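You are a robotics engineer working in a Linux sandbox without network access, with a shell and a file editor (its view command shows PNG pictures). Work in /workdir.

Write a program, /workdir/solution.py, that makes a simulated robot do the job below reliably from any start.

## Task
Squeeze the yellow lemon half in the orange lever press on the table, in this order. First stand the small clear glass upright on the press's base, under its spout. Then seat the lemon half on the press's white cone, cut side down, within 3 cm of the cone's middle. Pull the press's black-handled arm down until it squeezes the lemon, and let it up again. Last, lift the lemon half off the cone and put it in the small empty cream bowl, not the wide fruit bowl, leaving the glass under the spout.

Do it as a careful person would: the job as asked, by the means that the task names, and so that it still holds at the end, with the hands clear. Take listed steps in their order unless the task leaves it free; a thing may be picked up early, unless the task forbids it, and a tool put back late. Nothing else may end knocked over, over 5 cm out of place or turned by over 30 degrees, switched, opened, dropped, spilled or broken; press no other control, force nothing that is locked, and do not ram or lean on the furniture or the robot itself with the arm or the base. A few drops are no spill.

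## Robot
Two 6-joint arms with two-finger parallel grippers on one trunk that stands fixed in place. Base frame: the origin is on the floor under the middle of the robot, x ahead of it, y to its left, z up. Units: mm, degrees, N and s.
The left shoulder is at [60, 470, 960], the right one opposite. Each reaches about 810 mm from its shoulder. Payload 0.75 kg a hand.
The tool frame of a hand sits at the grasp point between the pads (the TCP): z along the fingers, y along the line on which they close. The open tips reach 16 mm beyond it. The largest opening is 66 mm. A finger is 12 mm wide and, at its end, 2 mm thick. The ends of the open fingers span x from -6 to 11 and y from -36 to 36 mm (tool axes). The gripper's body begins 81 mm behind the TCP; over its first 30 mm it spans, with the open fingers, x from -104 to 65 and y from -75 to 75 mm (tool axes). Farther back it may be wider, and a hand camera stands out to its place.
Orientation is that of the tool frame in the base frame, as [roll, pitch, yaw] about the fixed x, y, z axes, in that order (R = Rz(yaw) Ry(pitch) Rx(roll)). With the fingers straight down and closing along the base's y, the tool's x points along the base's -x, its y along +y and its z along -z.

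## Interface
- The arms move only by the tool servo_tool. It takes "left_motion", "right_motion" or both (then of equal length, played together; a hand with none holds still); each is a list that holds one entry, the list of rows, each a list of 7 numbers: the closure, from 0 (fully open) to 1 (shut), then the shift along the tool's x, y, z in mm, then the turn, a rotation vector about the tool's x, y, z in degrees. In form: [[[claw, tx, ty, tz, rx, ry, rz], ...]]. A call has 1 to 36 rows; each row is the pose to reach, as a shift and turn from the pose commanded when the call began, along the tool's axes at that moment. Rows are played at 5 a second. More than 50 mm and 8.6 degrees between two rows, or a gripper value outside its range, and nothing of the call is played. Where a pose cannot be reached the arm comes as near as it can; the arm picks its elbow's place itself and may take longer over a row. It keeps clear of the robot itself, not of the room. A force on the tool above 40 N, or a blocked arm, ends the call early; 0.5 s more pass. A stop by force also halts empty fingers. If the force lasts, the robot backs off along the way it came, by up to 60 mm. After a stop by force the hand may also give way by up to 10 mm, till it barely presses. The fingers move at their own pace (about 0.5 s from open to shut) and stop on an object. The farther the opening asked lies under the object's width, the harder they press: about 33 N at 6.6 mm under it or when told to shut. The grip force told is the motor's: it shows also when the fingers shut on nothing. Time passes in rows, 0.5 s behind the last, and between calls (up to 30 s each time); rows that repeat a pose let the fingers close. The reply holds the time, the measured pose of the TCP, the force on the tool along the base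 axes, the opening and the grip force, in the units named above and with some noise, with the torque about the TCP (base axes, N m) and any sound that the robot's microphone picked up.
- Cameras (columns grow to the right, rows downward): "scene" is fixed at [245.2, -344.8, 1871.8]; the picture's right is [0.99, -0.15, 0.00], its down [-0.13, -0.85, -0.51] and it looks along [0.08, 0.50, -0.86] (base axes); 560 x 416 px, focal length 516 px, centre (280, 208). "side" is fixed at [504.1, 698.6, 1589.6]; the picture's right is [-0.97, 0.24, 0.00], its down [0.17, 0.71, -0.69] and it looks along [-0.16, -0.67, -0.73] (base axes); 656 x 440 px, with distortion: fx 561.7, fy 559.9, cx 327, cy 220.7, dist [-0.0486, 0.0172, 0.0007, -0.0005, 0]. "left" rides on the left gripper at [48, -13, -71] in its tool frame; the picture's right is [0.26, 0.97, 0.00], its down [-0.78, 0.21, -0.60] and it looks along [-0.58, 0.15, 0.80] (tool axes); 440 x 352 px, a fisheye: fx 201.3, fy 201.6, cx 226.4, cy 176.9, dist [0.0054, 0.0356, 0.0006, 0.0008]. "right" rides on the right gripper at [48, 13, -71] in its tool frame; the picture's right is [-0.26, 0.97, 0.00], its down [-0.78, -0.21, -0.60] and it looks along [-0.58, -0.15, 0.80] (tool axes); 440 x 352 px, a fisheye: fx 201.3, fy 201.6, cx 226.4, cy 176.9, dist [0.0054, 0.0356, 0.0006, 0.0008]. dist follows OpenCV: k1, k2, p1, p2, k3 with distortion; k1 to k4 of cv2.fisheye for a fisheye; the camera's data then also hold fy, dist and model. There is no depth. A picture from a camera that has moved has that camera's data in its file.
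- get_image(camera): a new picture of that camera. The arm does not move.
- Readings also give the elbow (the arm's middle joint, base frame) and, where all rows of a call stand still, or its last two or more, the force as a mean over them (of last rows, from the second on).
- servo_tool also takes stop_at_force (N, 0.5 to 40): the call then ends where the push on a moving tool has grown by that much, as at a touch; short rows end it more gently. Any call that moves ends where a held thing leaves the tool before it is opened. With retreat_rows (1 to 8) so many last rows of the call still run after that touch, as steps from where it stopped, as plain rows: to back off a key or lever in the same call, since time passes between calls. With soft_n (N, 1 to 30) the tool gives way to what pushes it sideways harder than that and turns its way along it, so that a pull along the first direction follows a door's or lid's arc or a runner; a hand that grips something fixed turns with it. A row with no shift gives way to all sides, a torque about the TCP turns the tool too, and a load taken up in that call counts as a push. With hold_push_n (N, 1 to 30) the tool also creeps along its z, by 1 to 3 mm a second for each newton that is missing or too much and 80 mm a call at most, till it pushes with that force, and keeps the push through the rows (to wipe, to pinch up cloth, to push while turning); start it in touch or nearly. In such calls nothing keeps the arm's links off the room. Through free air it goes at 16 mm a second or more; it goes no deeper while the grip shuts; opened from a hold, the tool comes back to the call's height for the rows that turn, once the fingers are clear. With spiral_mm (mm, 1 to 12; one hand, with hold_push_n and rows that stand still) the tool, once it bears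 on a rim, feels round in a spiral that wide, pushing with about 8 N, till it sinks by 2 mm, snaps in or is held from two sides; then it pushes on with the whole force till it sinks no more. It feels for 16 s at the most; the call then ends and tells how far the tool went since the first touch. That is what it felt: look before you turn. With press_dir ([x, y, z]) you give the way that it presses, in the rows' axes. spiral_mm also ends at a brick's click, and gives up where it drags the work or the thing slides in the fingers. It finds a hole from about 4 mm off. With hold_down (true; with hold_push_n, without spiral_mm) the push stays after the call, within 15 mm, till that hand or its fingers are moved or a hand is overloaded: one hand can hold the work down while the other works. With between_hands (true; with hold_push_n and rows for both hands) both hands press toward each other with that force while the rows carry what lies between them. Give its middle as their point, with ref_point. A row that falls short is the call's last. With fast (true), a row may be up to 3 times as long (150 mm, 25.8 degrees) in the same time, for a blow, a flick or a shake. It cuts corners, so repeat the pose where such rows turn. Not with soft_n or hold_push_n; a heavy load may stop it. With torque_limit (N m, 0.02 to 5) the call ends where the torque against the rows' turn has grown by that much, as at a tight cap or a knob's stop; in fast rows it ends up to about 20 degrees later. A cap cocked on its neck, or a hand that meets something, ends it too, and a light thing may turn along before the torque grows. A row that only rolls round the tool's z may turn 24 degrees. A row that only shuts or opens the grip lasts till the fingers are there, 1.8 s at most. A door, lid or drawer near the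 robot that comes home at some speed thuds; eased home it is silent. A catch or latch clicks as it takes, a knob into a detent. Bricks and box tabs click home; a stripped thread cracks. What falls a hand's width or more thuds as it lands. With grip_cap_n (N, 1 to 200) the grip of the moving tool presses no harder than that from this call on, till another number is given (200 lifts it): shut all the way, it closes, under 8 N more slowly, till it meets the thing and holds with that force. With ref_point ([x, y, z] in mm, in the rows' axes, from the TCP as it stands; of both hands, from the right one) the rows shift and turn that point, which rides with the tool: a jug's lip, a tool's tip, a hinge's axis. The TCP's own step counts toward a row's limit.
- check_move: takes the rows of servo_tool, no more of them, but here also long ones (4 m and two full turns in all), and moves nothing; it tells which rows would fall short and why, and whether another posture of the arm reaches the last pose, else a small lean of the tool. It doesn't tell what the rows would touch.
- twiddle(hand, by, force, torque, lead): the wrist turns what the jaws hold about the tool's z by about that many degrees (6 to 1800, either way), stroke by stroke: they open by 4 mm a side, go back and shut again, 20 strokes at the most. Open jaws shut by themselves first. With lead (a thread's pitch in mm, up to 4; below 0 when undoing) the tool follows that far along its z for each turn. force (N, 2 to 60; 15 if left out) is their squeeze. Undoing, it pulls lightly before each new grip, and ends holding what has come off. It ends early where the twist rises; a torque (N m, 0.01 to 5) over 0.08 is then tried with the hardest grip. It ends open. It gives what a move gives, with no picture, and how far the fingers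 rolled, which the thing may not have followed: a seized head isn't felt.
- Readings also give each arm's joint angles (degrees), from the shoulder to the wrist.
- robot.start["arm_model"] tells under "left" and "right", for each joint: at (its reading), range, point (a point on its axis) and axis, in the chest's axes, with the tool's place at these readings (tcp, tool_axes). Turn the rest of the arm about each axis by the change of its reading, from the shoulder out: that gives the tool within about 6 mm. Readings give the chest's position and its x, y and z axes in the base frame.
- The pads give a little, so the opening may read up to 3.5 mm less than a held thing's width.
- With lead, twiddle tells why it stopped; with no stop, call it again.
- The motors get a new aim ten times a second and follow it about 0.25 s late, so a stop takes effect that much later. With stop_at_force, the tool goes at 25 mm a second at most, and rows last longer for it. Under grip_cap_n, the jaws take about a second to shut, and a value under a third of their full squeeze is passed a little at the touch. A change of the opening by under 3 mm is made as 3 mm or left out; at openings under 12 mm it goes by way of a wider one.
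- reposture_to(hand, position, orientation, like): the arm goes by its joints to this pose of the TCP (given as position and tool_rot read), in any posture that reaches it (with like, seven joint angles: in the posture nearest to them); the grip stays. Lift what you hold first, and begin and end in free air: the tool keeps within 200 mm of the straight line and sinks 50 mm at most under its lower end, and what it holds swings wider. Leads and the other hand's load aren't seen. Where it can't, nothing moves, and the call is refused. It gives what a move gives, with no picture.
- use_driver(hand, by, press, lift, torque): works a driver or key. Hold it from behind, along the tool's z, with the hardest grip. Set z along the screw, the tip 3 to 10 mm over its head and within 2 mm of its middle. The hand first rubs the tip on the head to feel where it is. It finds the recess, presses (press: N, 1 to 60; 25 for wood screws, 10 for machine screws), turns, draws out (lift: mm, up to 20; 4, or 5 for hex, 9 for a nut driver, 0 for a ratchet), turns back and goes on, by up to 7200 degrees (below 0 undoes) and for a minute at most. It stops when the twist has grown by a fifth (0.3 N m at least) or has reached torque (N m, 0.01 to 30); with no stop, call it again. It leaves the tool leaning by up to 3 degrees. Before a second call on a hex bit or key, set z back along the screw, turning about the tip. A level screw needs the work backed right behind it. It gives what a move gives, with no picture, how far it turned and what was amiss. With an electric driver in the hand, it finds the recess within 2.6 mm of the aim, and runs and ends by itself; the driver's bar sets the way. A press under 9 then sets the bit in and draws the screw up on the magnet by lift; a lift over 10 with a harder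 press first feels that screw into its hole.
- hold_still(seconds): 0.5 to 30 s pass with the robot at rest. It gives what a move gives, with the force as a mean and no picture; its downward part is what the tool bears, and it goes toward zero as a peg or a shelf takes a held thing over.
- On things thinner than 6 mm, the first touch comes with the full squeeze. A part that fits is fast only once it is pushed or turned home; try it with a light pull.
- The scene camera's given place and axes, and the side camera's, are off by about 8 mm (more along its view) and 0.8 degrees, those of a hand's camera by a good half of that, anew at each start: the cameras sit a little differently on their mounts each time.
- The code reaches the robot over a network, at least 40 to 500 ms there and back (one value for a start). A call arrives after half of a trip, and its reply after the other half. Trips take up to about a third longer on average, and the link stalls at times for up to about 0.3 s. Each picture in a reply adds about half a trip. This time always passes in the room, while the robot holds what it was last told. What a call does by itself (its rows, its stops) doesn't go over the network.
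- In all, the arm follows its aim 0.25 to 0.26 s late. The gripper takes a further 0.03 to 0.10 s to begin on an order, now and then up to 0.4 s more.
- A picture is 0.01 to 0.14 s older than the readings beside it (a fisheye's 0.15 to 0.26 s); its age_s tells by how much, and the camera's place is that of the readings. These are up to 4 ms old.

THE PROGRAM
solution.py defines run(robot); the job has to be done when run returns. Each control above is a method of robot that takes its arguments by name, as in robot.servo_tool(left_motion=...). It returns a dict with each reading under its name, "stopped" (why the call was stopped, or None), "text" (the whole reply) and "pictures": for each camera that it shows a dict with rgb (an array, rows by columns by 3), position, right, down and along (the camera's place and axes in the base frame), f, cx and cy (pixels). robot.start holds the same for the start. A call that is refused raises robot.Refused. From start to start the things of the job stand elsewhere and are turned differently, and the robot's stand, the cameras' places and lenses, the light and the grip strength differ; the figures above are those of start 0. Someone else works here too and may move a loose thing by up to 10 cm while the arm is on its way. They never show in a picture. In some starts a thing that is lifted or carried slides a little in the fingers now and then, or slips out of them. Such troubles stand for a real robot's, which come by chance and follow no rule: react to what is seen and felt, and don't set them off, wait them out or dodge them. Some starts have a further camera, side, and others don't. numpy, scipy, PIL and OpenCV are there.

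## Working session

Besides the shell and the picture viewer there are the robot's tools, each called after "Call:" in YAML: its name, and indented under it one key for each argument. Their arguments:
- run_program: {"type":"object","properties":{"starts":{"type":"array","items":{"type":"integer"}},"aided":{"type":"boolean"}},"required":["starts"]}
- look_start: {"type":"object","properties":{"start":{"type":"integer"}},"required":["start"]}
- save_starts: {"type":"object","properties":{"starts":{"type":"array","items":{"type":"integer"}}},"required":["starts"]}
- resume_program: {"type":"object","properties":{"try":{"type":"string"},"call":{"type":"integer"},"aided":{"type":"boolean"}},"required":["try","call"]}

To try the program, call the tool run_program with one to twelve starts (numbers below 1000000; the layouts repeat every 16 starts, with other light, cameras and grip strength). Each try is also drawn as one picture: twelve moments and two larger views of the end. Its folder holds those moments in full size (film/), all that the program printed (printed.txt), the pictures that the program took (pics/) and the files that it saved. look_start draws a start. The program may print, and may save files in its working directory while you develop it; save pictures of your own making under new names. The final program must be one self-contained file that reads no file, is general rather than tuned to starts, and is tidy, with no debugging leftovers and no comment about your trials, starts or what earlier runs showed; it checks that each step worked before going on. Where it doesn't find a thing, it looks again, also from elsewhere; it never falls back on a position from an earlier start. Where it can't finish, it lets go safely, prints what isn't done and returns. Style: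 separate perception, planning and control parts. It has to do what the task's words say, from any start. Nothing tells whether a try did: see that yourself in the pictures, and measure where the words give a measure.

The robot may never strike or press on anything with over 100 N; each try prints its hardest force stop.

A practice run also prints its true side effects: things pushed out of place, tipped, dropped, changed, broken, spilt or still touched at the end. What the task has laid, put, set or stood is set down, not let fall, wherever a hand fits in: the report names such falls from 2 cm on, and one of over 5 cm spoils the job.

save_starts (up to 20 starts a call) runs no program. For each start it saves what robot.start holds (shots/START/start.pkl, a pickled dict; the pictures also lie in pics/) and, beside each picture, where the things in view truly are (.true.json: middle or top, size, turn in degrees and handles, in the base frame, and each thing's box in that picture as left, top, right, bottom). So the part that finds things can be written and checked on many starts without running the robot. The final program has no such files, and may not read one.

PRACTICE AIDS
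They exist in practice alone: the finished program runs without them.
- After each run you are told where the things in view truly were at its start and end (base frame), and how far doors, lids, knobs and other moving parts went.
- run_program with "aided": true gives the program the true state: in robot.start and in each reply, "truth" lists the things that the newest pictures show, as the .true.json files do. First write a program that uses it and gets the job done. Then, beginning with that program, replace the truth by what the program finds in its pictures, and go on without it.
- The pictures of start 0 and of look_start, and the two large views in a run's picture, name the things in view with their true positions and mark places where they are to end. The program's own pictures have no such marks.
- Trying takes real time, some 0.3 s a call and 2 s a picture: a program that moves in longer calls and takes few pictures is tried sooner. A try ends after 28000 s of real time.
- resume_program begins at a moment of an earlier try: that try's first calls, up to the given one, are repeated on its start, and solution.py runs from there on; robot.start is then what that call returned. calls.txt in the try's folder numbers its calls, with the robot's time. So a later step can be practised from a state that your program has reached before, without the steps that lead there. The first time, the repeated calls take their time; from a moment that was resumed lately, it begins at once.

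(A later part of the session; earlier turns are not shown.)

```bash
cd /workdir; cat src/a_head.py src/e_plan.py src/f_grasp.py
```

```text
"""Squeeze a lemon half in a lever press.

The file has four parts: the shapes of the things, perception, planning and control.
Lengths are in mm and angles in degrees.  The "world" is the base frame, anchored to the press:
whenever a hand's camera sees the press, it tells how far that hand lies from its readings.
"""
import copy
import functools
import itertools
from dataclasses import dataclass, field, replace

import cv2
import numpy as np
from scipy.ndimage import gaussian_filter, gaussian_filter1d, map_coordinates
from scipy.spatial import cKDTree
from scipy.spatial.transform import Rotation

# ======================================================================================
# Shapes and geometry
# ======================================================================================

TABLE_Z = 745.0
UP = np.array([0.0, 0.0, 1.0])
OVERTURN = np.diag([-1.0, 1.0, -1.0])

# The press in its own frame: the origin is on the table under the cone, x points to the post.
PLATE_FRONT, PLATE_BACK, PLATE_SIDE, PLATE_EDGE, PLATE_TOP = -170.4, 71.0, 68.9, 14.3, 15.5
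FUNNEL_RADIUS, FUNNEL_FLOOR, FUNNEL_TOP = 72.0, 152.0, 171.0
DISC_RADIUS, DISC_BOTTOM, DISC_TOP, CONE_TOP = 39.75, 162.6, 167.65, 188.0
BODY_LOW_RADIUS, BODY_HIGH_RADIUS, BAND_RADIUS, BAND_TOP = 59.55, 55.5, 62.6, 149.2
POST_FRONT, POST_BACK, POST_SIDE, POST_TOP = 74.9, 90.0, 15.2, 226.0
STAND = np.array([-117.0, 0.0, PLATE_TOP])
PIVOT = np.array([82.0, 0.0, 231.0])
LEVER_REST, LEVER_ON_LEMON = 17.5, 79.0     # the lever's lean from the vertical
HANDLE_AT, LEVER_LENGTH = 208.0, 241.0
SPOUT_ROOT, SPOUT_TIP = np.array([-65.0, 0.0, 153.0]), np.array([-117.0, 0.0, 143.0])

GLASS_HEIGHT, GLASS_RIM, GLASS_FOOT = 90.5, 32.8, 27.1
GLASS_FLOOR, GLASS_FLOOR_RADIUS = 9.45, 26.9
LEMON_RADIUS, LEMON_HEIGHT, FLESH_RADIUS = 30.6, 36.3, 26.2
RIND_EDGE = 2.85                       # the rind ends this far above what the cut face rests on
LEMON_SQUASH = 1.2                      # how much narrower it is in the grip
LEMON_MIDDLE = 13.3 * UP                # its centre of mass
BOWL_RADIUS, BOWL_HEIGHT, BOWL_FLOOR = 59.7, 50.7, 7.5
BOWL_WALL = np.array([[0, 7.5], [27, 7.5], [43, 13.5], [51, 24], [55.5, 36], [57.5, 48.5]])   # radius, height

FULL_OPENING = 66.0
TIP_REACH = 16.0


def unit(vector):
    return vector / np.linalg.norm(vector, axis=-1, keepdims=True)


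def turn(rotation_vector):
    """Rotation matrix of a rotation vector in degrees."""
    return cv2.Rodrigues(np.radians(np.asarray(rotation_vector, float)))[0]


def turn_vector(matrix):
    return np.degrees(cv2.Rodrigues(matrix)[0].ravel())


def turn_onto(direction):
    """The shortest rotation that takes UP to direction; if that points down, after a half turn about y."""
    if direction[2] < 0:
        return turn_onto(-direction) @ OVERTURN
    axis = np.cross(UP, direction)
    return turn(axis * np.degrees(np.arctan2(np.linalg.norm(axis), direction[2])) / (np.linalg.norm(axis) + 1e-12))


def heading(azimuth):
    return np.array([np.cos(np.radians(azimuth)), np.sin(np.radians(azimuth)), 0.0])


def azimuth_of(vector):
    return np.degrees(np.arctan2(vector[1], vector[0]))


@dataclass
class Pose:
    position: np.ndarray
    axes: np.ndarray = field(default_factory=lambda: np.eye(3))

    def outward(self, points):
        """From this frame to its parent."""
        return np.asarray(points, float) @ self.axes.T + self.position

    def inward(self, points):
        return (np.asarray(points, float) - self.position) @ self.axes

    def then(self, other):
        return Pose(self.outward(other.position), self.axes @ other.axes)

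    def inverse(self):
        return Pose(-self.position @ self.axes, self.axes.T)

    def shifted(self, shift):
        return Pose(self.position + shift, self.axes)

    def nudged(self, nudge):
        """Shifted by nudge[:3] and turned about its own origin by nudge[3:], in parent axes."""
        return Pose(self.position + nudge[:3], turn(nudge[3:6]) @ self.axes)

    def drawn_back(self, distance):
        return self.shifted(-distance * self.axes[:, 2])

    def distance(self, other):
        return np.linalg.norm(self.position - other.position)

    @property
    def lean(self):
        """The angle between this frame's z and the vertical."""
        return np.degrees(np.arccos(np.clip(self.axes[2, 2], -1, 1)))

    @property
    def overturned(self):
        return self.axes[2, 2] < 0

    def nudge_to(self, other):
        return np.r_[other.position - self.position, turn_vector(other.axes @ self.axes.T)]

    def steps_to(self, other, shift, swing):
        """The way to other, counted in steps of that shift or that swing, whichever are more."""
        nudge = self.nudge_to(other)
        return max(np.linalg.norm(nudge[:3]) / shift, np.linalg.norm(nudge[3:]) / swing)


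class Kinematics:
    """Joint angles: waist, rise of the upper arm, bend of the elbow, and roll, pitch and twist of the wrist."""

    LOW = np.array([-150.0, 11.0, 20.0, -166.0, 12.0, -168.0])
    HIGH = np.array([150.0, 160.0, 150.0, 166.0, 120.0, 168.0])
    MARGIN_WEIGHTS = np.array([1.0, 2.0, 0.7, 0.7, 1.0, 0.7])
    TOOL_IN_HAND = np.array([[0.0, 0.0, 1.0], [0.0, 1.0, 0.0], [-1.0, 0.0, 0.0]])

    def __init__(self, model, chest):
        points = np.array(model["point"], float)
        self.shoulder = points[1] + chest
        self.upper = np.linalg.norm(points[3] - points[1])
        self.fore = np.linalg.norm(points[5] - points[3])
        self.hand = np.linalg.norm(model["tcp"] - points[5])

    @staticmethod
    def _forearm_axes(joints):
        return turn([0, 0, joints[0]]) @ turn([0, joints[2] - joints[1], 0])

    def elbow(self, joints):
        rise = np.radians(joints[1])
        return self.shoulder + self.upper * (np.cos(rise) * heading(joints[0]) + np.sin(rise) * UP)

    def pose(self, joints):
        forearm = self._forearm_axes(joints)
        hand = forearm @ turn([joints[3], 0, 0]) @ turn([0, joints[4], 0]) @ turn([joints[5], 0, 0])
        return Pose(self.elbow(joints) + self.fore * forearm[:, 0] + self.hand * hand[:, 0], hand @ self.TOOL_IN_HAND)

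    def joints(self, pose):
        """The posture with the elbow up and the wrist pitched forward; stretched out if pose is too far."""
        reach = pose.position - self.hand * pose.axes[:, 2] - self.shoulder
        cosine = (reach @ reach - self.upper ** 2 - self.fore ** 2) / (2 * self.upper * self.fore)
        bend = np.arccos(np.clip(cosine, -1, 1))
        rise = (np.arctan2(reach[2], np.hypot(reach[0], reach[1]))
                + np.arctan2(self.fore * np.sin(bend), self.upper + self.fore * np.cos(bend)))
        arm = [azimuth_of(reach), np.degrees(rise), np.degrees(bend)]
        wrist = self._forearm_axes(arm).T @ pose.axes @ self.TOOL_IN_HAND.T
        return np.r_[arm, np.degrees([np.arctan2(wrist[1, 0], -wrist[2, 0]), np.arccos(np.clip(wrist[0, 0], -1, 1)),
                                      np.arctan2(wrist[0, 1], wrist[0, 2])])]

    def margin(self, path):
        """How far a path of postures stays from the limits; below zero it cannot be followed."""
        path = np.atleast_2d(path)
        if len(path) > 1 and np.abs(np.diff(path, axis=0)).max() > 90:
            return -1.0
        return np.min(np.minimum(path - self.LOW, self.HIGH - path) * self.MARGIN_WEIGHTS)


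# ======================================================================================
# Planning: the room that an arm has
# ======================================================================================

@dataclass
class Layout:
    """Where the things are believed to be; glass, lemon and bowl by the middle of their undersides."""
    press: Pose
    glass: Pose = None
    lemon: Pose = None
    bowl: Pose = None
    clutter: np.ndarray = field(default_factory=lambda: np.zeros((0, 2)))
    free_spots: list = field(default_factory=list)

    @property
    def stand(self):
        return Pose(self.press.outward(STAND))

    @property
    def cone(self):
        return Pose(self.press.outward(CONE_TOP * UP))

    def supported(self, place):
        """Place, upright on the plate or on the table under it."""
        x, y, _ = self.press.inward(place.position)
        on_plate = PLATE_FRONT < x < PLATE_BACK and abs(y) < PLATE_SIDE
        return Pose(np.r_[place.position[:2], TABLE_Z + on_plate * PLATE_TOP])

    @staticmethod
    def on_press(lemon):
        return lemon.position[2] > TABLE_Z + 100

    def seated(self, lemon):
        return lemon is not None and lemon.distance(self.cone) < 8 and lemon.lean < 15

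    def in_bowl(self, lemon):
        return lemon.distance(self.bowl) < 45

    def lever(self, lean):
        """The lever's frame at a lean from the vertical: origin at the pivot, z along the lever, y along the hinge."""
        return self.press.then(Pose(PIVOT, turn([0, -lean, 0])))


def box_distance(points, low, high):
    beyond = np.maximum(np.subtract(low, points), np.subtract(points, high))
    return np.linalg.norm(np.maximum(beyond, 0), axis=-1) + np.minimum(beyond.max(-1), 0)


def section(points):
    """Radius and height of points about the z axis."""
    return np.stack([np.hypot(points[..., 0], points[..., 1]), points[..., 2]], -1)


def drum_distance(points, radius, low, high):
    return box_distance(section(points), [-radius, low], [radius, high])


def rod_distance(points, start, end, radius):
    along = end - start
    share = np.clip((points - start) @ along / (along @ along), 0, 1)
    return np.linalg.norm(points - start - share[..., None] * along, axis=-1) - radius


def bowl_distance(points):
    return np.min([rod_distance(section(points), start, end, 2.5) for start, end in zip(BOWL_WALL, BOWL_WALL[1:])], 0)


def cone_distance(points):
    radius, height = np.moveaxis(section(points), -1, 0)
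    return np.maximum(0.83 * (height - CONE_TOP) + 0.55 * (radius - 3), radius - DISC_RADIUS)


class Room:
    """Distances to the things of a layout, except those that a move is meant to touch."""

    PLATFORM = [-400.0, -900.0, 785.0], [185.0, 900.0, 835.0]
    LOW_CLUTTER, TALL_CLUTTER = 42.0, 80.0
    GLASS_SPARE = 8.0       # the glass is hard to see and easy to tip

    def __init__(self, layout, ignore=(), wary=False):
        self.layout, self.ignore = layout, ignore
        self.clutter_height = self.TALL_CLUTTER if wary else self.LOW_CLUTTER
        self.clutter = cKDTree(layout.clutter) if len(layout.clutter) else None

    def distances(self, points, platform_shift=0.0):
        layout = self.layout
        local, lever = layout.press.inward(points), layout.lever(LEVER_REST).inward(points)
        parts = {
            "table": lambda: points[..., 2] - TABLE_Z,
            "platform": lambda: box_distance(points - platform_shift, *self.PLATFORM),
            "plate": lambda: box_distance(local, [PLATE_FRONT, -PLATE_SIDE, 0], [PLATE_BACK, PLATE_SIDE, PLATE_TOP]),
            "body": lambda: drum_distance(local, 61, 0, FUNNEL_FLOOR),
            "funnel": lambda: box_distance(section(local), [62, FUNNEL_FLOOR], [FUNNEL_RADIUS, FUNNEL_TOP]),
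            "cone": lambda: np.maximum(cone_distance(local), FUNNEL_FLOOR - local[..., 2]),
            "spout": lambda: rod_distance(local, SPOUT_ROOT, SPOUT_TIP, 7.5),
            "post": lambda: rod_distance(local, PIVOT * [1, 0, 0], PIVOT, 18),
            "lever": lambda: np.minimum(rod_distance(lever, 0 * UP, LEVER_LENGTH * UP, 11),
                                        box_distance(lever, [-26, -24, 58], [0, 24, 108]))}
        if layout.glass is not None:
            parts["glass"] = lambda: drum_distance(layout.glass.inward(points), GLASS_RIM + self.GLASS_SPARE,
                                                   0, GLASS_HEIGHT + self.GLASS_SPARE)
        if layout.lemon is not None:
            parts["lemon"] = lambda: drum_distance(layout.lemon.inward(points), LEMON_RADIUS, 0, LEMON_HEIGHT)
        if layout.bowl is not None:
            parts["bowl"] = lambda: bowl_distance(layout.bowl.inward(points))
        return np.min([distance() for name, distance in parts.items() if name not in self.ignore], 0)

    def clutter_distances(self, points):
        above = points[..., 2] - TABLE_Z - self.clutter_height
        distances, low = np.full(above.shape, np.inf), above < 20
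        if self.clutter is not None:
            distances[low] = np.maximum(self.clutter.query(points[low][:, :2])[0] - 5, above[low])
        return distances


def box_points(low, high, step):
    """Points on the faces of a box."""
    axes = [np.linspace(a, b, int(np.ceil((b - a) / step)) + 1) for a, b in zip(low, high)]
    points = np.array(list(itertools.product(*axes)))
    return points[np.any((points == low) | (points == high), 1)]


GRIPPER_BODY = np.r_[box_points([-50, -75, -111], [30, 75, -81], 30), box_points([30, -35, -105], [65, 35, -70], 35),
                     box_points([-112, -25, -135], [-50, 25, -93], 22)]


def hand_points(opening):
    """Points on the wedge-shaped fingers and the gripper's body, in the tool's frame."""
    back, across, out, side = (grid.ravel() for grid in np.meshgrid(
        [0.0, 10, 20, 31, 42, 54, 66, 80], [0, 1], [0, 0.5, 1], [-1, 1]))
    x = np.where(across, 7 + 0.17 * back, -4 - 0.13 * back)
    y = side * (opening / 2 + out * np.minimum(2 + 0.62 * back, 40))
    return np.r_[np.c_[x, y, TIP_REACH - back], GRIPPER_BODY]


def tool_axes(azimuth, tilt):
    """Fingers that lean by tilt from straight down toward azimuth, and close along a level line."""
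    return turn([0, 0, azimuth]) @ turn([0, -tilt, 0]) @ OVERTURN


def straight_way(poses, step=22.0, swing=5.0):
    """Poses at short steps along the straight lines through the given ones."""
    way = [poses[0]]
    for start, end in zip(poses, poses[1:]):
        count, nudge = int(start.steps_to(end, step, swing)) + 1, start.nudge_to(end)
        way += [start.nudged(nudge * (k + 1) / count) for k in range(count)]
    return way


class Reach:
    """Judges and finds ways for one arm; all poses are true ones."""

    ENOUGH_MARGIN = 14.0

    def __init__(self, eye):
        self.eye, self.kinematics, self.joints, self.pose = eye, eye.kinematics, eye.joints, eye.pose

    def clearances(self, path, room, points):
        """The distances of the arm from the room and from its clutter, at each of a path of postures."""
        shift, spots, links = self.eye.nudge[:3], [], []
        for joints in path:
            pose = self.pose(joints)
            wrist = pose.outward(-self.kinematics.hand * UP)
            spots.append(pose.outward(points))
            links.append(np.r_[np.linspace(pose.outward(-135 * UP), wrist, 3),
                               np.linspace(wrist, self.kinematics.elbow(joints) + shift, 8)])
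        spots = np.array(spots)
        return (np.minimum(room.distances(spots, shift).min(1), room.distances(np.array(links), shift).min(1) - 37),
                room.clutter_distances(spots).min(1))

    def merit(self, poses, room, points, enough_clearance=22.0):
< truncated lines 348-358 >
...margin ** 0.3
                * np.interp(clutter, [-12, 12], [0.25, 1.0]))

    def joint_way(self, postures):
        """Postures at short steps along the lines in joint space through the given ones."""
        way = [postures[0]]
        for start, end in zip(postures, postures[1:]):
            count = int(np.max(np.abs(end - start) / [3.0, 3.0, 4.0, 8.0, 5.0, 8.0])) + 1
            way += list(np.linspace(start, end, count + 1)[1:])
        return way

    def _stopovers(self, pose):
        """Postures above pose and drawn back from it, where a way may turn."""
        inward = unit((self.kinematics.shoulder - pose.position) * [1, 1, 0])
        shifts = [rise * UP + back * way for rise, back, way in (
            (70, 0, inward), (0, 90, inward), (60, 70, -heading(0)), (150, 60, inward), (200, 170, inward))]
        postures = [self.joints(pose.shifted(shift)) for shift in shifts]
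        return [joints for joints in postures if self.kinematics.margin(joints) > 0]

    def free_way(self, start, goal, room, points):
        """The shortest way of postures from start to goal that keeps clear of the room, or None.

        It may be cramped only near an end that is cramped itself.
        """
        routes = [[start] + leave + arrive + [self.joints(goal)]
                  for leave in [[]] + [[joints] for joints in self._stopovers(self.pose(start))]
                  for arrive in [[]] + [[joints] for joints in self._stopovers(goal)]]
        best = -np.inf, None
        for way in sorted(map(self.joint_way, routes), key=len):
            solid, clutter = self.clearances(way, room, points)
            clearances, places = np.minimum(solid, clutter + 25), np.array([self.pose(q).position for q in way])
            wanted = np.min([min(0.8 * clearances[end], clearances[end] - 2)
                             + 0.15 * np.linalg.norm(places - places[end], axis=1) for end in (0, -1)], 0)
            spare = np.min(clearances - np.minimum(wanted, 30))
            if spare >= 0:
                return way
            if spare > best[0] and np.all(clearances > np.minimum(wanted - 4, 10)):
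                best = spare, way
        return best[1]


# ======================================================================================
# Planning: how to take hold of each thing and where to let it go
# ======================================================================================

PINCH_OPENING = 30.0
DEEP_GRIP = 53.0        # a narrower grip holds the lemon too high on its dome
SEAT_TILTS, ANY_TILTS = (52, 48, 56, 44), (40, 52, 28, 16, 4, 64, 76, -8)
FLIP_TILTS = (76, 70, 64, 58, 52, 40, 28, 16, 4, -8, -20)
AZIMUTHS = np.arange(-130.0, 131.0, 10.0)
LEMON_POINTS = np.concatenate([LEMON_RADIUS * np.cos(angle) * heading_ring(16) + LEMON_HEIGHT * np.sin(angle) * UP
                               for angle in (0.0, 0.5, 1.0)])


@dataclass
class Plan:
    """A way of true poses that ends in a grip or a release, and its merit; none is possible below 0."""
    merit: float = -1.0
    grasp: "Grasp" = None
    azimuth: float = 0.0
    way: list = None


def best_plan(plans):
    return max(plans, key=lambda plan: plan.merit, default=Plan())


def forward_of(tool):
    """The level direction in which the fingers lean."""
    return unit(np.cross(tool.axes[:, 1], UP))


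def backed(tool, back, rise=0.0):
    return tool.shifted(rise * UP - back * forward_of(tool))


@dataclass
class Grasp:
    """The tool's pose relative to the middle of a thing's underside, for the azimuth 0."""
    tool: Pose

    @staticmethod
    def holding(held):
        """The grasp in which a thing lies at the pose held in the tool's frame."""
        tool = held.inverse()
        return Grasp(Pose(np.zeros(3), turn(-azimuth_of(forward_of(tool)) * UP)).then(tool))

    @property
    def tilt(self):
        return np.degrees(np.arctan2(self.tool.axes[0, 2], -self.tool.axes[2, 2]))

    @property
    def from_below(self):
        return abs(self.tilt) > 90

    def differs_from(self, other):
        return self.tool.steps_to(other.tool, 5.0, 5.0) > 1

    def at(self, place, azimuth):
        return place.then(Pose(np.zeros(3), turn(azimuth * UP))).then(self.tool)


def overlook_pose(reach, target, swing=0.0):
    """From where the hand's camera has a wide view around a place on the table."""
    offset = (target - reach.kinematics.shoulder) * [1, 1, 0]
    distance, azimuth = np.linalg.norm(offset), azimuth_of(offset) + swing
    back = max(230.0, distance - 400)
    return Pose(target * [1, 1, 0] + (TABLE_Z + 290) * UP - back * heading(azimuth),
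                tool_axes(azimuth, np.degrees(np.arctan2(back + 65, 255)) - 34))


def rim_grasp(tilt, side):
    """A pinch on the glass's wall, with the pads leaning as the wall does."""
    lean = np.degrees(np.arctan2(GLASS_RIM - GLASS_FOOT, GLASS_HEIGHT))
    position = np.array([-4 * np.sin(np.radians(tilt)), side * (GLASS_RIM - 1), GLASS_HEIGHT - 8])
    return Grasp(Pose(position, turn([-side * lean, 0, 0]) @ tool_axes(0, tilt)))


def glass_points(grasp):
    ring = heading_ring(12)
    return grasp.tool.inward(np.concatenate([(GLASS_FOOT + 1 + share * (GLASS_RIM - GLASS_FOOT)) * ring
                                             + share * GLASS_HEIGHT * UP for share in (0, 0.5, 1)]))


def glass_pick_way(grasp, place, azimuth):
    """From where the hand looks at the glass, by a place right above the rim, to the pinch."""
    pinch = grasp.at(place, azimuth)
    rise = 45 if place.position[2] < TABLE_Z + 5 else 26
    return [backed(pinch, 70, rise + 35), backed(pinch, 12, rise), pinch]


def glass_carry_way(grasp, layout, goal, start, azimuth, lift):
    """From start low over the table to goal, and last down onto it; under the spout it comes in from the front."""
    height = TABLE_Z + lift - goal.position[2]
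    lifted = start.shifted((TABLE_Z + lift + grasp.tool.position[2] - start.position[2]) * UP)
    entry = goal.shifted(-42 * layout.press.axes[:, 0] * (goal.position[2] > TABLE_Z + 5))
    return [lifted] + [grasp.at(place.shifted(rise * UP), azimuth)
                       for place, rise in ((entry, height), (entry, 15), (goal, 15), (goal, 0))]


def plan_glass_carry(reach, layout, goal, grasp, start):
    room = Room(layout, ("glass", "table", "plate"))
    points = np.r_[hand_points(4.0), glass_points(grasp)]
    first, best = azimuth_of(forward_of(start)), Plan()
    for azimuth in sorted(AZIMUTHS[np.abs(AZIMUTHS - first) < 75], key=lambda azimuth: abs(azimuth - first)):
        standing = grasp.at(goal, azimuth)
        leaving = reach.merit([standing, standing.drawn_back(60)], room, hand_points(16.0))
        for lift in (33.0, 54.0):
            liking = (1 - abs(azimuth - first) / 900) * (1 - (lift - 33) / 150)
            if leaving > 0 and leaving * liking > best.merit:
                way = glass_carry_way(grasp, layout, goal, start, azimuth, lift)
                merit = min(leaving, reach.merit(way, room, points)) * liking
                best = best_plan([best, Plan(merit, grasp, azimuth, way)])
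    return best


def plan_glass_pick(reach, layout, goal):
    """How to take the glass so that it can be stood at goal."""
    room, points, best = Room(layout, ("glass",)), hand_points(PINCH_OPENING), Plan()
    for tilt, side in itertools.product((38, 46, 30, 22), (-1, 1)):
        grasp = rim_grasp(tilt, side)
        ways = {azimuth: glass_pick_way(grasp, layout.glass, azimuth) for azimuth in AZIMUTHS}
        picks = [Plan(reach.merit(way, room, points), grasp, azimuth, way) for azimuth, way in ways.items()]
        for pick in sorted(picks, key=lambda plan: -plan.merit)[:6]:
            if pick.merit > max(best.merit, 0):
                pick.merit = min(pick.merit, plan_glass_carry(reach, layout, goal, grasp, pick.way[-1]).merit)
                best = best_plan([best, pick])
    return best


def dome_grasp(tilt, gap):
    """A grip across the lemon's widest part, with the fingertips gap above its cut face."""
    axes = tool_axes(0, tilt)
    lowest_corner = min((axes @ [x, 0.0, TIP_REACH] for x in (-4.0, 7.0)), key=lambda corner: corner[2])
    return Grasp(Pose(np.array([3.0 * np.sin(np.radians(tilt)) / 0.79, 0.0, gap]) - lowest_corner, axes))


def face_grasp(tilt):
    """A grip across the cut edge of a lemon that lies on its dome."""
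    axes = tool_axes(0, tilt - 180)
    return Grasp(Pose((RIND_EDGE + 2) * UP - axes @ [1.5, 0.0, 3.0], axes))


def lemon_pick_way(grasp, place, azimuth):
    grip = grasp.at(place, azimuth)
    if place.overturned:
        return [backed(grip, 75, 70), backed(grip, 36, 10), grip]
    if Layout.on_press(place):
        over = backed(grip, 0, max(10.0, 17 - grasp.tool.outward(TIP_REACH * UP)[2]))
        return [backed(over, 70, 35), backed(over, 10, 12), over, grip]
    return [backed(grip, 55, 85), backed(grip, 22, 32), grip]


def plan_lemon_pick(reach, layout, tilts, rate_grasp):
    """How to take the lemon, with one of the tilts to its own axis; rate_grasp(grasp) rates what comes after."""
    on_press, overturned = layout.on_press(layout.lemon), layout.lemon.overturned
    room = Room(layout, ("lemon", "cone") if overturned else ("lemon", "cone", "table"), wary=overturned)
    points, best = hand_points(FULL_OPENING), Plan()
    gap = -4.0 if layout.seated(layout.lemon) else 3.5 if on_press else 1.5
    for tilt in (tilt for tilt in tilts if on_press or overturned or tilt <= 56):
        grasp, picks = face_grasp(tilt) if overturned else dome_grasp(tilt, gap), []
        for azimuth in np.arange(-135.0, 136.0, 5.0):
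            way = lemon_pick_way(grasp, layout.lemon, azimuth)
            slant = abs(way[-1].axes[2, 1])
            if slant < 0.3:
                merit = reach.merit(way, room, points, 9.0 if on_press or overturned else 22.0) * (1 - slant)
                picks.append(Plan(merit, grasp, azimuth, way))
        pick = best_plan(picks)
        if pick.merit > max(best.merit, 0):
            pick.merit = min(pick.merit, rate_grasp(grasp))
            best = best_plan([best, pick])
    return best


def plan_lemon_seat(reach, layout, grasp):
    room, points = Room(layout, ("lemon", "cone", "funnel", "body")), hand_points(FULL_OPENING)
    seats = {azimuth: grasp.at(layout.cone, azimuth) for azimuth in AZIMUTHS}
    ways = {azimuth: [backed(seat, 75, 40), backed(seat, 8, 16), seat] for azimuth, seat in seats.items()}
    straight = azimuth_of(layout.cone.position - reach.kinematics.shoulder)
    return best_plan(Plan(reach.merit(way, room, points) * (1 - abs(azimuth - straight) / 400), grasp, azimuth, way)
                     for azimuth, way in ways.items())


def lowest_release(grasp, tilt, in_bowl):
    """The tool at a tilt, as low as it can hold the lemon over a place, and how far the lemon then still sinks."""
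    leaning = turn([0, grasp.tilt - tilt, 0])
    lemon = Pose(LEMON_MIDDLE - leaning @ LEMON_MIDDLE, leaning)
    tool = lemon.then(grasp.tool)
    solids = (lemon.outward(LEMON_POINTS), 0.5), (tool.outward(hand_points(FULL_OPENING)), 3.0)
    distance = bowl_distance if in_bowl else lambda points: points[:, 2]
    height = 70.0
    while all(distance(points + (height - 1) * UP).min() >= spare for points, spare in solids):
        height -= 1
    return Grasp(tool.shifted(height * UP)), height - in_bowl * (BOWL_FLOOR + 1)


def plan_lemon_lay(reach, layout, goal, grasp):
    """How to lay the lemon down at goal, which is the bowl or a spot on the table.

    An overturned lemon is swung as far upright as the hand can go, which stands it on its edge.
    """
    room = Room(layout, ("lemon", "table", "bowl") if goal is layout.bowl else ("lemon", "table"), grasp.from_below)
    points, plans = hand_points(FULL_OPENING), []
    for tilt in (-42.0, -34.0, -20.0, 0.0) if grasp.from_below else np.arange(0.0, 56.0, 5.0):
        (release, drop), lean = lowest_release(grasp, tilt, goal is layout.bowl), abs(grasp.tilt - tilt)
        if grasp.from_below:
            plans.append((np.interp(lean, [70, 86, 98, 180], [1.0, 0.75, 0.5, 0.4]), release))
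        elif lean <= 42 and drop <= 30:
            plans.append((np.interp(drop, [0, 18, 22, 30], [1.0, 0.85, 0.4, 0.1]), release))
    best, straight = Plan(), azimuth_of(goal.position - reach.kinematics.shoulder)
    for (liking, release), swing in itertools.product(sorted(plans, key=lambda plan: -plan[0]), range(0, 91, 15)):
        for azimuth in {straight - swing, straight + swing}:
            if liking * (1 - swing / 600) > best.merit:
                way = lemon_lay_way(release, goal, azimuth)
                merit = reach.merit(way, room, points) * liking * (1 - swing / 600)
                best = best_plan([best, Plan(merit, release, azimuth, way)])
    return best


def lemon_lay_way(release, goal, azimuth):
    """It begins to one side of the goal, where the lemon does not hide it from the camera."""
    down = release.at(goal, azimuth)
    return [backed(down, 45, 125).shifted(95 * heading(azimuth - 90)), backed(down, 0, 65), down]


def handle_grip(swing, slant, flip):
    """The tool's pose on the handle in the lever's frame; it comes from the side, swung to the front and slanted up."""
    along = turn(swing * UP) @ turn([slant, 0, 0]) @ [0.0, -1.0, 0.0]
    closing = flip * unit(np.cross(UP, along))
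    return Pose(HANDLE_AT * UP + 6 * along, np.c_[np.cross(closing, along), closing, along])


def plan_lever(reach, layout):
    """The grip on the handle with which the arm can follow the whole stroke."""
    room, points, plans = Room(layout, ("lever",)), hand_points(FULL_OPENING), []
    for option in itertools.product(np.arange(0, 61, 10), np.arange(0, 51, 10), (-1, 1)):
        grip = handle_grip(*option)
        stroke = [layout.lever(lean).then(grip) for lean in np.linspace(LEVER_REST, 92.0, 7)]
        way = [stroke[0].drawn_back(65), stroke[0]]
        plans.append(Plan(reach.merit(way + stroke[1:], room, points), Grasp(grip), way=way))
    return best_plan(plans)


def spots_by_liking(layout):
    """Free spots on the table, the nearest to the plate's front corner first."""
    room, corner = Room(layout, ("table", "lemon")), Pose(layout.press.outward([PLATE_FRONT - 40, -PLATE_SIDE - 30, 0]))
    spots = [spot for spot in layout.free_spots if room.distances(spot.position[None] + 15 * UP)[0] > 55]
    return sorted(spots, key=corner.distance)


def spot_for_lemon(reach, layout):
    """A free spot from which the arm can well take the lemon to seat it, and if need be first turn it over."""
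    best = 0.0, None
    for spot in spots_by_liking(layout)[:40]:
        merit = plan_lemon_pick(reach, replace(layout, lemon=spot), SEAT_TILTS[1:2], lambda _: 1.0).merit
        if layout.lemon.overturned and merit > best[0]:
            merit = min(merit, plan_lemon_lay(reach, layout, spot, face_grasp(66)).merit)
        best = max(best, (merit, spot), key=lambda entry: entry[0])
        if merit > 0.75:
            break
    return best[1]
```

```bash
cd /workdir; cat src/g_arm.py src/d_track.py src/c_survey.py
```

```text
# ======================================================================================
# Control: one arm
# ======================================================================================

class Trouble(Exception):
    """A step did not come off; name tells the thing that has to be searched for anew, if any."""

    def __init__(self, reason, name=None):
        super().__init__(reason)
        self.name = name


class Arm:
    """Moves a soft arm through true poses.

    Friction makes each joint stop short of its aim, on the side that it came from, so the aim leads
    the joint by half its play in its sense of motion.  The shoulder also sags, and its play grows,
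    as the hand reaches out.  trims takes up what remains, for either sense of each joint.
    """

    HALF_PLAY = np.array([0.17, 0.40, 0.42, 0.15, 0.22, 0.15])
    SHOULDER = np.array([0.0, 1.0, 0.0, 0.0, 0.0, 0.0])
    EASE_FROM = np.array([0.3, 0.8, -0.6, 0.5, -0.6, 0.5])
    EASE_RELAX = np.array([0.6, 0.0, 0.6, 0.0, 0.0, 0.0])

    def __init__(self, robot, side):
        self.robot, self.side = robot, side
        self.kinematics = Kinematics(robot.start["arm_model"][side], np.array(robot.start["chest position"], float))
        self._take(robot.start)
        self.eye = HandEye(self.kinematics, self.read, robot.start["pictures"][side])
        self.reach = Reach(self.eye)
        self.home, self.aim = self.read, self.read
        self.sense, self.trims, self.turning_points = np.zeros(6), np.zeros((2, 6)), self.joints
        self.closure, self.gripping = 0.0, False
        self.eased_to, self.eases = None, 0
        self.lemon = None       # the pose of the lemon in the tool's frame while the hand holds it

    def _take(self, reply):
        axes = Rotation.from_euler("xyz", reply[self.side + "_tool_rot"], degrees=True).as_matrix()
        self.read = Pose(np.array(reply[self.side + "_position"], float), axes)
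        self.joints = self.kinematics.joints(self.read)
        self.opening = float(reply[self.side + "_grip_width"])
        self.force = np.array(reply[self.side + "_wrist_force"], float)

    @property
    def pose(self):
        return self.eye.pose(self.joints)

    def _aim_for(self, joints):
        change = joints - self.turning_points
        moving = (change * self.sense > 0) | (np.abs(change) > 0.04)
        self.sense = np.where(moving, np.sign(change), self.sense)
        self.turning_points = np.where(moving, joints, self.turning_points)
        return self.kinematics.pose(joints + self._lead(joints, self.sense))

    def _radius(self, joints):
        return np.linalg.norm((self.kinematics.pose(joints).position - self.kinematics.shoulder)[:2])

    def _play_of(self, joints):
        return self.HALF_PLAY + 0.0015 * self._radius(joints) * self.SHOULDER

    def _lead(self, joints, sense):
        """How far the aim has to lie from joints; a sense of 0 gives the middle of the play."""
        sag = (0.0031 * self._radius(joints) - 0.4) * self.SHOULDER
        return sag + sense * self._play_of(joints) + (self.trims[0] * (1 - sense) + self.trims[1] * (1 + sense)) / 2

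    def _send(self, aims, **options):
        """Sends the aims in as few calls as their limits allow."""
        aims, self.eased_to = straight_way([self.aim] + aims, 45.0, 7.0)[1:], None
        while aims:
            rows, back = [], self.aim.inverse()
            while aims and len(rows) < 36 and (not rows or np.linalg.norm(rows[-1][4:]) < 100):
                last = aims.pop(0)
                step = back.then(last)
                rows.append(np.r_[self.closure, step.position, turn_vector(step.axes)].tolist())
            reply = self.robot.servo_tool(**{self.side + "_motion": [rows]}, **options)
            self._take(reply)
            self.aim = last
            if reply["stopped"]:
                self.aim, self.sense = self.read, np.zeros(6)
                raise Trouble(f"the {self.side} arm was stopped: {reply['stopped']}")

    def follow(self, path, touching=False, **options):
        """Goes through a path of postures.  With touching, falling short is not taken for sag."""
        if self.kinematics.margin(path[-1]) < -8:
            raise Trouble("a pose is out of reach")
        self.turning_points, self.eases = self.joints, 0
        aims = [self._aim_for(joints) for joints in path]
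        self._send(aims + aims[-1:], **options)
        if not touching:
            self._learn(path[-1])

    def move(self, *poses, step=20.0, **options):
        """Goes along straight lines."""
        self.follow([self.reach.joints(pose) for pose in straight_way([self.pose, *poses], step)[1:]], **options)

    def _room_and_points(self, layout):
        if self.lemon is None:
            return Room(layout), hand_points(self.opening)
        return Room(layout, ("lemon",)), np.r_[hand_points(self.opening), self.lemon.outward(LEMON_POINTS)]

    def can_move(self, goal, layout):
        return self.reach.merit([self.pose, goal], *self._room_and_points(layout)) > 0.5

    def travel(self, goal, layout):
        """Goes to goal by some way that is free."""
        way = self.reach.free_way(self.joints, goal, *self._room_and_points(layout))
        if way is None:
            raise Trouble("there is no free way")
        self.follow(way[1:])

    def ease_to(self, pose):
        """A short, exact move.  Every joint comes in from the same side each time, so that its friction repeats."""
        goal, sense = self.reach.joints(pose), -np.sign(self.EASE_FROM)
        start = goal + self.EASE_FROM
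        ramp = [joints + self._lead(joints, sense) for joints in np.linspace(start, goal, 4)]
        rest = ramp[-1] - self.EASE_RELAX * sense * self._play_of(goal)
        aims = [start + self._lead(start, -sense)] * 3 + ramp + [ramp[-1]] * 2 + [rest]
        self._send([self.kinematics.pose(aim) for aim in aims])
        self.sense, self.eased_to, self.eases = sense, goal, self.eases + 1

    def nod(self, rise):
        """Raises or lowers the hand by the shoulder alone, while friction holds all other joints where they are."""
        aim, goal = self.kinematics.joints(self.aim), self.joints.copy()
        self.sense[1] = np.sign(rise)
        aims = []
        for share in np.linspace(0, 1, 3 + int(abs(rise) / 3))[1:]:
            goal[1] = self.joints[1] + share * np.degrees(rise / self._radius(self.joints))
            aim[1] = goal[1] + self._lead(goal, self.sense)[1]
            aims.append(self.kinematics.pose(aim))
        self._send(aims + aims[-1:])

    def relax(self):
        """Takes the aim back to where the arm is, so that it does not spring on when a touch ends."""
        self.sense = np.zeros(6)
        self._send([self.kinematics.pose(self.joints + self._lead(self.joints, self.sense))])

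    def _learn(self, goal, gain=1.0):
        shares = np.array([np.interp(self.sense, [-1, 0, 1], weights) for weights in ([0.8, 0, 0.3], [0.3, 0, 0.8])])
        self.trims = np.clip(self.trims + gain * shares * (goal - self.joints), -2.0, 2.0)

    def open_to(self, opening):
        self.closure = float(np.clip(1 - opening / FULL_OPENING, 0, 1))
        self.lemon, self.gripping = None, False
        self._send([self.aim] * 3)

    def grip(self, force):
        self.closure, self.gripping = 1.0, True
        self._send([self.aim] * 6, grip_cap_n=force)

    def look(self, layout):
        picture = self.robot.get_image(camera=self.side)["pictures"][self.side]
        lemon = self.lemon or (layout.lemon and self.pose.inverse().then(layout.lemon))
        view = HandView(self.eye, picture, self.opening, layout.press, lemon)
        self.read, self.joints = view.read, view.joints
        if self.eased_to is not None:
            self._learn(self.eased_to, max(1 / self.eases, 0.25))
        self.eased_to = None
        return view


# ======================================================================================
# Perception: what a hand's camera tells
# ======================================================================================

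class HandEye:
    """How a hand's camera sits on it, and where the hand truly is at given readings.

    Each joint reads a little wrong, which explains most of the difference.  A nudge of the whole hand takes up
    the rest, and drifts as the arm moves.  A Kalman filter learns both from the views of the press.
    """

    SPREAD = np.array([14.0, 14.0, 3.0, 0.4, 0.4, 0.4, 1.4, 0.5, 0.5, 2.0, 2.0, 2.0])
    DRIFT_AT_REST, DRIFT_ON_A_WAY = np.repeat([0.9, 0.2], 3), np.repeat([2.5, 0.45], 3)

    def __init__(self, kinematics, read, picture):
        self.kinematics = kinematics
        self.given_mount = read.inverse().then(Camera(picture).pose)
        self.mount_shifts = []
        self.forget()

    def forget(self):
        self.nudge, self.offsets = np.zeros(6), np.zeros(6)
        self.covariance, self.fixed_at = np.diag(self.SPREAD ** 2), None

    @property
    def mount(self):
        return self.given_mount.shifted(np.median(self.mount_shifts or [np.zeros(3)], 0))

    def pose(self, joints):
        return self.kinematics.pose(joints + self.offsets).nudged(self.nudge)

    def joints(self, pose):
        return self.kinematics.joints(pose.nudged(-self.nudge)) - self.offsets

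    def _expected(self, joints):
        """How the true pose depends on the nudge and the offsets, and their covariance after the last way."""
        pose, covariance = self.pose(joints), self.covariance.copy()
        slopes = np.c_[np.eye(6), np.transpose([pose.nudge_to(self.pose(joints + step)) for step in np.eye(6)])]
        way = 0.0 if self.fixed_at is None else min(self.pose(self.fixed_at).steps_to(pose, 150, 30), 1.0)
        covariance[:6, :6] += np.diag(self.DRIFT_AT_REST ** 2 + way * self.DRIFT_ON_A_WAY ** 2)
        return slopes, covariance

    def doubt(self, joints):
        """The covariance of the hand's true pose."""
        slopes, covariance = self._expected(joints)
        return slopes @ covariance @ slopes.T

    def learn(self, joints, seen, seen_doubt):
        """Takes in the true pose that a view has shown."""
        (slopes, covariance), doubt = self._expected(joints), self.doubt(joints)
        gain = covariance @ slopes.T @ np.linalg.inv(doubt)
        self.offsets = self.offsets + gain[6:] @ self.pose(joints).nudge_to(seen)
        self.nudge = self.kinematics.pose(joints + self.offsets).nudge_to(seen)
        self.covariance, self.fixed_at = covariance - gain @ (doubt - seen_doubt) @ gain.T, joints


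class HandView:
    """One picture of a hand's camera.  Making it updates what is known of the hand's mount and errors.

    lemon is where the lemon is expected in the tool's frame, or None; it may hide other things.
    """

    SHAPES = {"glass": glass_outline, "lemon": lemon_outline, "bowl": bowl_outline}
    SHARES = {"glass": (0.44, 0.55), "lemon": (0.55, 0.78), "bowl": (0.55, 0.7)}    # of an outline: enough, and sure

    def __init__(self, eye, picture, opening, press, lemon):
        self.eye, self.opening, self.press, self.lemon = eye, opening, press, lemon
        self.picture = Camera(picture)
        self.read = self.picture.pose.then(eye.given_mount.inverse())
        self.joints = eye.kinematics.joints(self.read)
        if opening > FULL_OPENING - 2 and (lemon is None or np.linalg.norm(lemon.position) > 70):
            self._fit_fingers()
        self.sees_press = self._fit_press()

    @property
    def tool(self):
        return self.eye.pose(self.joints)

    @property
    def camera(self):
        return self.picture.at(self.tool.then(self.eye.mount))

    def _hider(self, press=False, lemon=False):
        """Tells which samples the fingers hide and, if asked, the press and the lemon."""
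        mount = self.eye.mount

        def hidden(camera, outline):
            points = mount.outward(camera.pose.inward(outline.points))
            covered = behind_fingers(points, mount.position, self.opening)
            if lemon and self.lemon is not None:
                covered |= behind_lemon(self.lemon.inward(points), self.lemon.inward(mount.position))
            if press:
                covered |= behind_press(self.press.inward(outline.points), self.press.inward(camera.pose.position))
            return covered
        return hidden

    def _fit_fingers(self):
        fingers = finger_outline(self.opening)
        fit = EdgeFitter(lambda shift: (self.picture.at(self.eye.given_mount.shifted(shift)), fingers),
                         [5, 3, 5]).solve(tries=600)
        if fit.agrees(38, 0.7):
            self.eye.mount_shifts.append(fit.values)

    def _fit_press(self):
        tool, mount, root = self.tool, self.eye.mount, np.linalg.cholesky(self.eye.doubt(self.joints))

        def scene(values):
            camera = self.picture.at(tool.nudged(root @ values).then(mount))
            return camera, outline_at(press_outline, self.press, camera)
        fitter = EdgeFitter(scene, np.ones(6), self._hider(lemon=True))
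        fit = fitter.solve(guesses=4, tries=4000)
        if not fit.agrees(40 if self.eye.fixed_at is None else 16, 0.55):
            return False
        fit = fitter.refine(fit.values, exact=True)
        self.eye.learn(self.joints, tool.nudged(root @ fit.values), root @ fit.covariance @ root.T)
        return True

    def locate(self, name, place, spread, strict=False):
        """Where an upright thing near place stands, as this hand has to reach for it; None if it is not there."""
        camera, shape = self.camera, self.SHAPES[name]
        height_spread = 1.5 if self.sees_press else np.sqrt(self.eye.doubt(self.joints)[2, 2])
        fitter = EdgeFitter(lambda shift: (camera, outline_at(shape, place.shifted(shift), camera)),
                            [spread, spread, height_spread], self._hider(press=True, lemon=name != "lemon"))
        fit = fitter.solve()
        if not fit.agrees(30 if strict else 14, self.SHARES[name][strict]):
            return None
        if name != "glass":
            fit = fitter.refine(fit.values, exact=True)
        self.eye.nudge[2] -= fit.values[2]
        return place.shifted(fit.values * [1, 1, 0])

    def search(self, name, place):
        """Like locate, but also farther away, for a thing that has been moved, and for a lemon on its dome."""
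        def around(spot, spread):
            if name != "lemon":
                return self.locate(name, spot, spread)
            return (self.locate(name, spot, spread, strict=True) or self._lemon_on_dome(spot, spread)
                    or self.locate(name, spot, spread))
        found = around(place, 10.0)
        if found is None:
            for candidate in Survey(self.camera, self._hider(lemon=name != "lemon")).candidates(name):
                if found is None and candidate.distance(place) < 150:
                    found = around(candidate, 12.0)
        return found

    def _lemon_on_dome(self, place, spread):
        """The lemon with its cut face up, if much of it shows and it rests on what is at place."""
        expected = Pose(place.position + LEMON_HEIGHT * UP, OVERTURN)
        seen = self.lemon_pose([expected], spread, 12.0, agreement=(45, 0.6))
        return seen if seen is not None and abs(seen.position[2] - expected.position[2]) < 10 else None

    def lemon_pose(self, guesses, shift=3.0, lean=6.0, agreement=(20, 0.6)):
        """The place and lean of the lemon, starting from the guess that fits best; None if none does."""
        camera, spin = self.camera, turn((azimuth_of(self.tool.axes[:, 1]) - 90) * UP)
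        shape = functools.partial(lemon_outline, squash=LEMON_SQUASH * (self.opening < 2 * LEMON_RADIUS))

        def moved(guess, values):
            middle = Pose(guess.outward(LEMON_MIDDLE), turn_onto(guess.axes[:, 2]) @ spin)
            return middle.then(Pose(values[:3], turn([*values[3:], 0]))).then(Pose(-LEMON_MIDDLE))

        def attempt(guess):
            fitter = EdgeFitter(lambda values: (camera, outline_at(shape, moved(guess, values), camera)),
                                [shift] * 3 + [lean] * 2, self._hider(press=True))
            return fitter.solve(guesses=2, tries=1000), fitter, guess
        fit, fitter, guess = max(map(attempt, guesses), key=lambda result: result[0].score)
        if not fit.agrees(*agreement):
            return None
        pose = moved(guess, fitter.refine(fit.values, exact=True).values)
        return Pose(pose.position, turn_onto(pose.axes[:, 2]))

    def lemon_on_press(self):
        """The lemon on the cone, or leaning in the funnel on whichever side; None if it is on neither."""
        seated = self.lemon_pose([Pose(self.press.outward(CONE_TOP * UP))], lean=3.0)
        if seated is not None:
            return seated
        return self.lemon_pose([Pose(self.press.position + radius * outward + height * UP,
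                                     turn(38 * np.cross(UP, outward)))
                                for radius, height in ((32, 171), (14, 182)) for outward in heading_ring(12)], 6.0, 9.0)

    def cone_top(self):
        """The top of the cone by its white disc alone, which is the most exact from close by; None if it is hidden."""
        camera = self.camera
        fit = EdgeFitter(lambda shift: (camera, outline_at(disc_outline, self.press.shifted(shift), camera)),
                         [1.5] * 3, self._hider(lemon=True)).refine(np.zeros(3), exact=True)
        return self.press.outward(CONE_TOP * UP) + fit.values if fit.agrees(25, 0.55) else None


# ======================================================================================
# Perception: finding the things in a whole picture
# ======================================================================================

class Survey:
    """Searches one picture for the things, on level grids laid over the robot's reach."""

    CELL = 3.0
    XS, YS = np.arange(150.0, 900.0, CELL), np.arange(-650.0, 850.0, CELL)

    def __init__(self, camera, hidden=None):
        self.camera, self.hidden = camera, hidden
        self.grid = np.stack(np.meshgrid(self.XS, self.YS, indexing="ij"), -1)
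        colour, seen = self._level(0.0)
        red, green, blue = np.moveaxis(colour, 2, 0)
        saturation = (red - blue) / (red + blue + 20)
        warm = seen & (red > 45) & (saturation > 0.33) & (red - green > 0.35 * (red - blue)) & (green > blue)
        count, labels, stats, _ = cv2.connectedComponentsWithStats(self._opened(warm, 9).astype(np.uint8))
        self.table = self.bare = np.zeros(seen.shape, bool)
        self.wood = np.array([140.0, 85.0, 40.0])
        if count > 1:
            areas = stats[1:, cv2.CC_STAT_AREA]
            self.bare = np.isin(labels, 1 + np.flatnonzero(areas > 0.2 * areas.max()))
            self.wood = np.median(colour[self.bare], 0)
            top = self._opened(self.bare & (saturation > 0.75 * np.median(saturation[self.bare])), 15)
            hull = cv2.convexHull(np.argwhere(top if top.any() else self.bare)[:, ::-1].astype(np.int32))
            self.table = cv2.fillConvexPoly(np.zeros(seen.shape, np.uint8), hull, 1).astype(bool)

    def _level(self, height):
        """The picture as it falls on the level plane at height above the table."""
        points = np.concatenate([self.grid, np.full(self.grid.shape[:2] + (1,), TABLE_Z + height)], -1)
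        pixels = self.camera.project(points).astype(np.float32)
        seen = self.camera.frames(pixels, 1) & (self.camera.pose.inward(points)[..., 2] > 0)
        colour = cv2.remap(self.camera.rgb, pixels[..., 0], pixels[..., 1], cv2.INTER_LINEAR)
        return cv2.GaussianBlur(colour, (0, 0), 0.7), seen

    def _kernel(self, outer, inner=0.0):
        reach = int(outer / self.CELL)
        radius = np.hypot(*np.mgrid[-reach:reach + 1, -reach:reach + 1]) * self.CELL
        return ((radius <= outer) & (radius >= inner)).astype(np.uint8)

    def _opened(self, mask, radius):
        return cv2.morphologyEx(mask.astype(np.uint8), cv2.MORPH_OPEN, self._kernel(radius)).astype(bool)

    def _share(self, mask, outer, inner=0.0):
        kernel = self._kernel(outer, inner).astype(np.float32)
        return cv2.filter2D(mask.astype(np.float32), -1, kernel / kernel.sum(), borderType=cv2.BORDER_CONSTANT)

    def _read(self, grid, places):
        cells = np.rint((places[..., :2] - self.grid[0, 0]) / self.CELL).astype(int)
        return grid[tuple(np.clip(cells, 0, np.array(grid.shape) - 1).T)]

    def _peaks(self, merit, least, count=3):
        """Places on or right beside the table where merit peaks, the best first."""
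        merit = np.where(self._share(self.table, 30) > 0.15, cv2.GaussianBlur(merit, (0, 0), 1.0), -1.0)
        places = []
        while len(places) < count and merit.max() > least:
            place = self.grid[np.unravel_index(merit.argmax(), merit.shape)]
            places.append(Pose(np.r_[place, TABLE_Z]))
            merit[np.linalg.norm(self.grid - place, axis=-1) < 45] = -1.0
        return places

    def _pale(self, height):
        colour, seen = self._level(height)
        red, green, blue = np.moveaxis(colour, 2, 0)
        return seen & (green > 0.8 * red) & (blue > 0.45 * red) & (green < 1.12 * red) & (green > 0.9 * self.wood[1])

    def _orange(self, height):
        colour, seen = self._level(height)
        return seen & (colour[..., 0] - colour[..., 1] > 1.45 * (self.wood[0] - self.wood[1]))

    def _fitted(self, shape, pose, spread):
        """The pose of an upright thing, slid and turned until its outline fits the picture."""
        def moved(values):
            return pose.nudged(np.r_[values[:2], 0, 0, 0, values[2]])
        fit = EdgeFitter(lambda values: (self.camera, outline_at(shape, moved(values), self.camera)),
                         spread, self.hidden).solve(guesses=1, tries=400)
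        return moved(fit.values), fit

    def press(self):
        """The white cone in its dark funnel, with the orange plate on one side."""
        pale = self._pale(DISC_TOP)
        bright = self._level(DISC_TOP)[0][..., 2]
        merit = self._share(pale, 36) * np.clip(1 - self._share(bright, 58, 46) / (self._share(bright, 36) + 1), 0, 1)
        plate = self._share(self._orange(PLATE_TOP), 45)
        best = None
        for place in self._peaks(merit, 0.15):
            cover = self._read(plate, place.position + STAND[0] * heading_ring(90))
            yaw = 4.0 * gaussian_filter1d(cover, 2, mode="wrap").argmax()
            for lean in (-12, 0, 12):
                pose, fit = self._fitted(press_outline, Pose(place.position, turn((yaw + lean) * UP)), [5, 5, 8])
                if fit.agrees(35, 0.4) and (best is None or fit.score > best[0]):
                    best = fit.score, pose

    def lemons(self, height=0.0):
        """Round, evenly yellow patches of the lemon's size; height is that of what it lies on."""
        colour, seen = self._level(height + LEMON_HEIGHT / 3)
        red, green, blue = np.moveaxis(colour, 2, 0)
        yellow = seen & (green > 0.76 * red) & (green < 1.12 * red) & (blue < 0.5 * green) & (green > 45)
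        merit = self._share(yellow, 27) - self._share(yellow, 54, 42)
        return [place.shifted(height * UP) for place in self._peaks(merit, 0.35)]

    def bowls(self):
        """Pale discs of the small bowl's size; the fruit bowl is pale beyond that size too."""
        pale = self._pale(BOWL_HEIGHT)
        merit = self._share(pale, 56, 34) - self._share(pale, 82, 68)
        fits = [self._fitted(bowl_outline, place, [6, 6, 0.01]) for place in self._peaks(merit, 0.45)]
        return [Pose(pose.position) for pose, fit in fits if fit.agrees(18, 1.27 - self._read(merit, pose.position))]

    def glasses(self):
        """Places where the wood's colour is veiled in grey over a glass's height, the likeliest first."""
        wood = (self.wood[0] - self.wood[2]) / (self.wood[0] + self.wood[2] + 20)
        inside, around = [], []
        for height, radius in ((5, 22), (45, 26), (85, 30)):
            colour, seen = self._level(height)
            red, green, blue = np.moveaxis(colour, 2, 0)
            saturation = (red - blue) / (red + blue + 20) / wood
            brightness = green / self.wood[1]
            wooden = (red - green > 0.4 * (red - blue)) & (red - green < 0.8 * (red - blue))
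            veiled = seen & wooden & (saturation > 0.2) & (brightness > 0.35) & (brightness < 1.45)
            veil = veiled * np.clip((0.9 - saturation) / 0.15, 0, 1)
            inside.append(self._share(veil, radius))
            around.append(self._share(veil, 70, 52))
        merit = (np.mean(inside, 0) - np.mean(around, 0)) * (self._share(self.table, 40) > 0.8)
        likelihood, found = merit + 0.5 * self._share(self.bare, 100, 60), []
        for place in self._peaks(merit, 0.25, 5):
            pose, fit = self._fitted(glass_outline, place, [5, 5, 0.01])
            found.append((self._read(likelihood, place.position) + fit.share, Pose(pose.position)))
        return [place for _, place in sorted(found, key=lambda entry: -entry[0])[:3]]

    def clutter(self):
        """Places a little above the table where something paler or cooler than its wood shows."""
        colour, seen = self._level(20.0)
        red, green, blue = np.moveaxis(colour, 2, 0)
        weights = cv2.GaussianBlur(self.bare.astype(np.float32), (0, 0), 15) + 0.02
        wood = (cv2.GaussianBlur(colour * self.bare[..., None], (0, 0), 15) + 0.02 * self.wood) / weights[..., None]
        paler = blue > wood[..., 2] + 0.28 * self.wood[0]
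        cooler = (red - green < 0.38 * (red - blue)) & (colour.max(2) > 50)
        other = (seen & self.table & (paler | cooler)).astype(np.uint8)
        other = self._opened(cv2.morphologyEx(other, cv2.MORPH_CLOSE, self._kernel(9)), 9)
        places = self.grid[::3, ::3][other[::3, ::3]]
        return np.c_[places, np.full(len(places), TABLE_Z + 20)]

    def free_spots(self):
        """Places with a hand's width of bare wood around them."""
        free = self._share(self.bare, 48) > 0.98
        return [Pose(np.r_[place, TABLE_Z]) for place in self.grid[::8, ::8][free[::8, ::8]]]

    def candidates(self, name):
        return {"glass": self.glasses, "lemon": self.lemons, "bowl": self.bowls}[name]()
```

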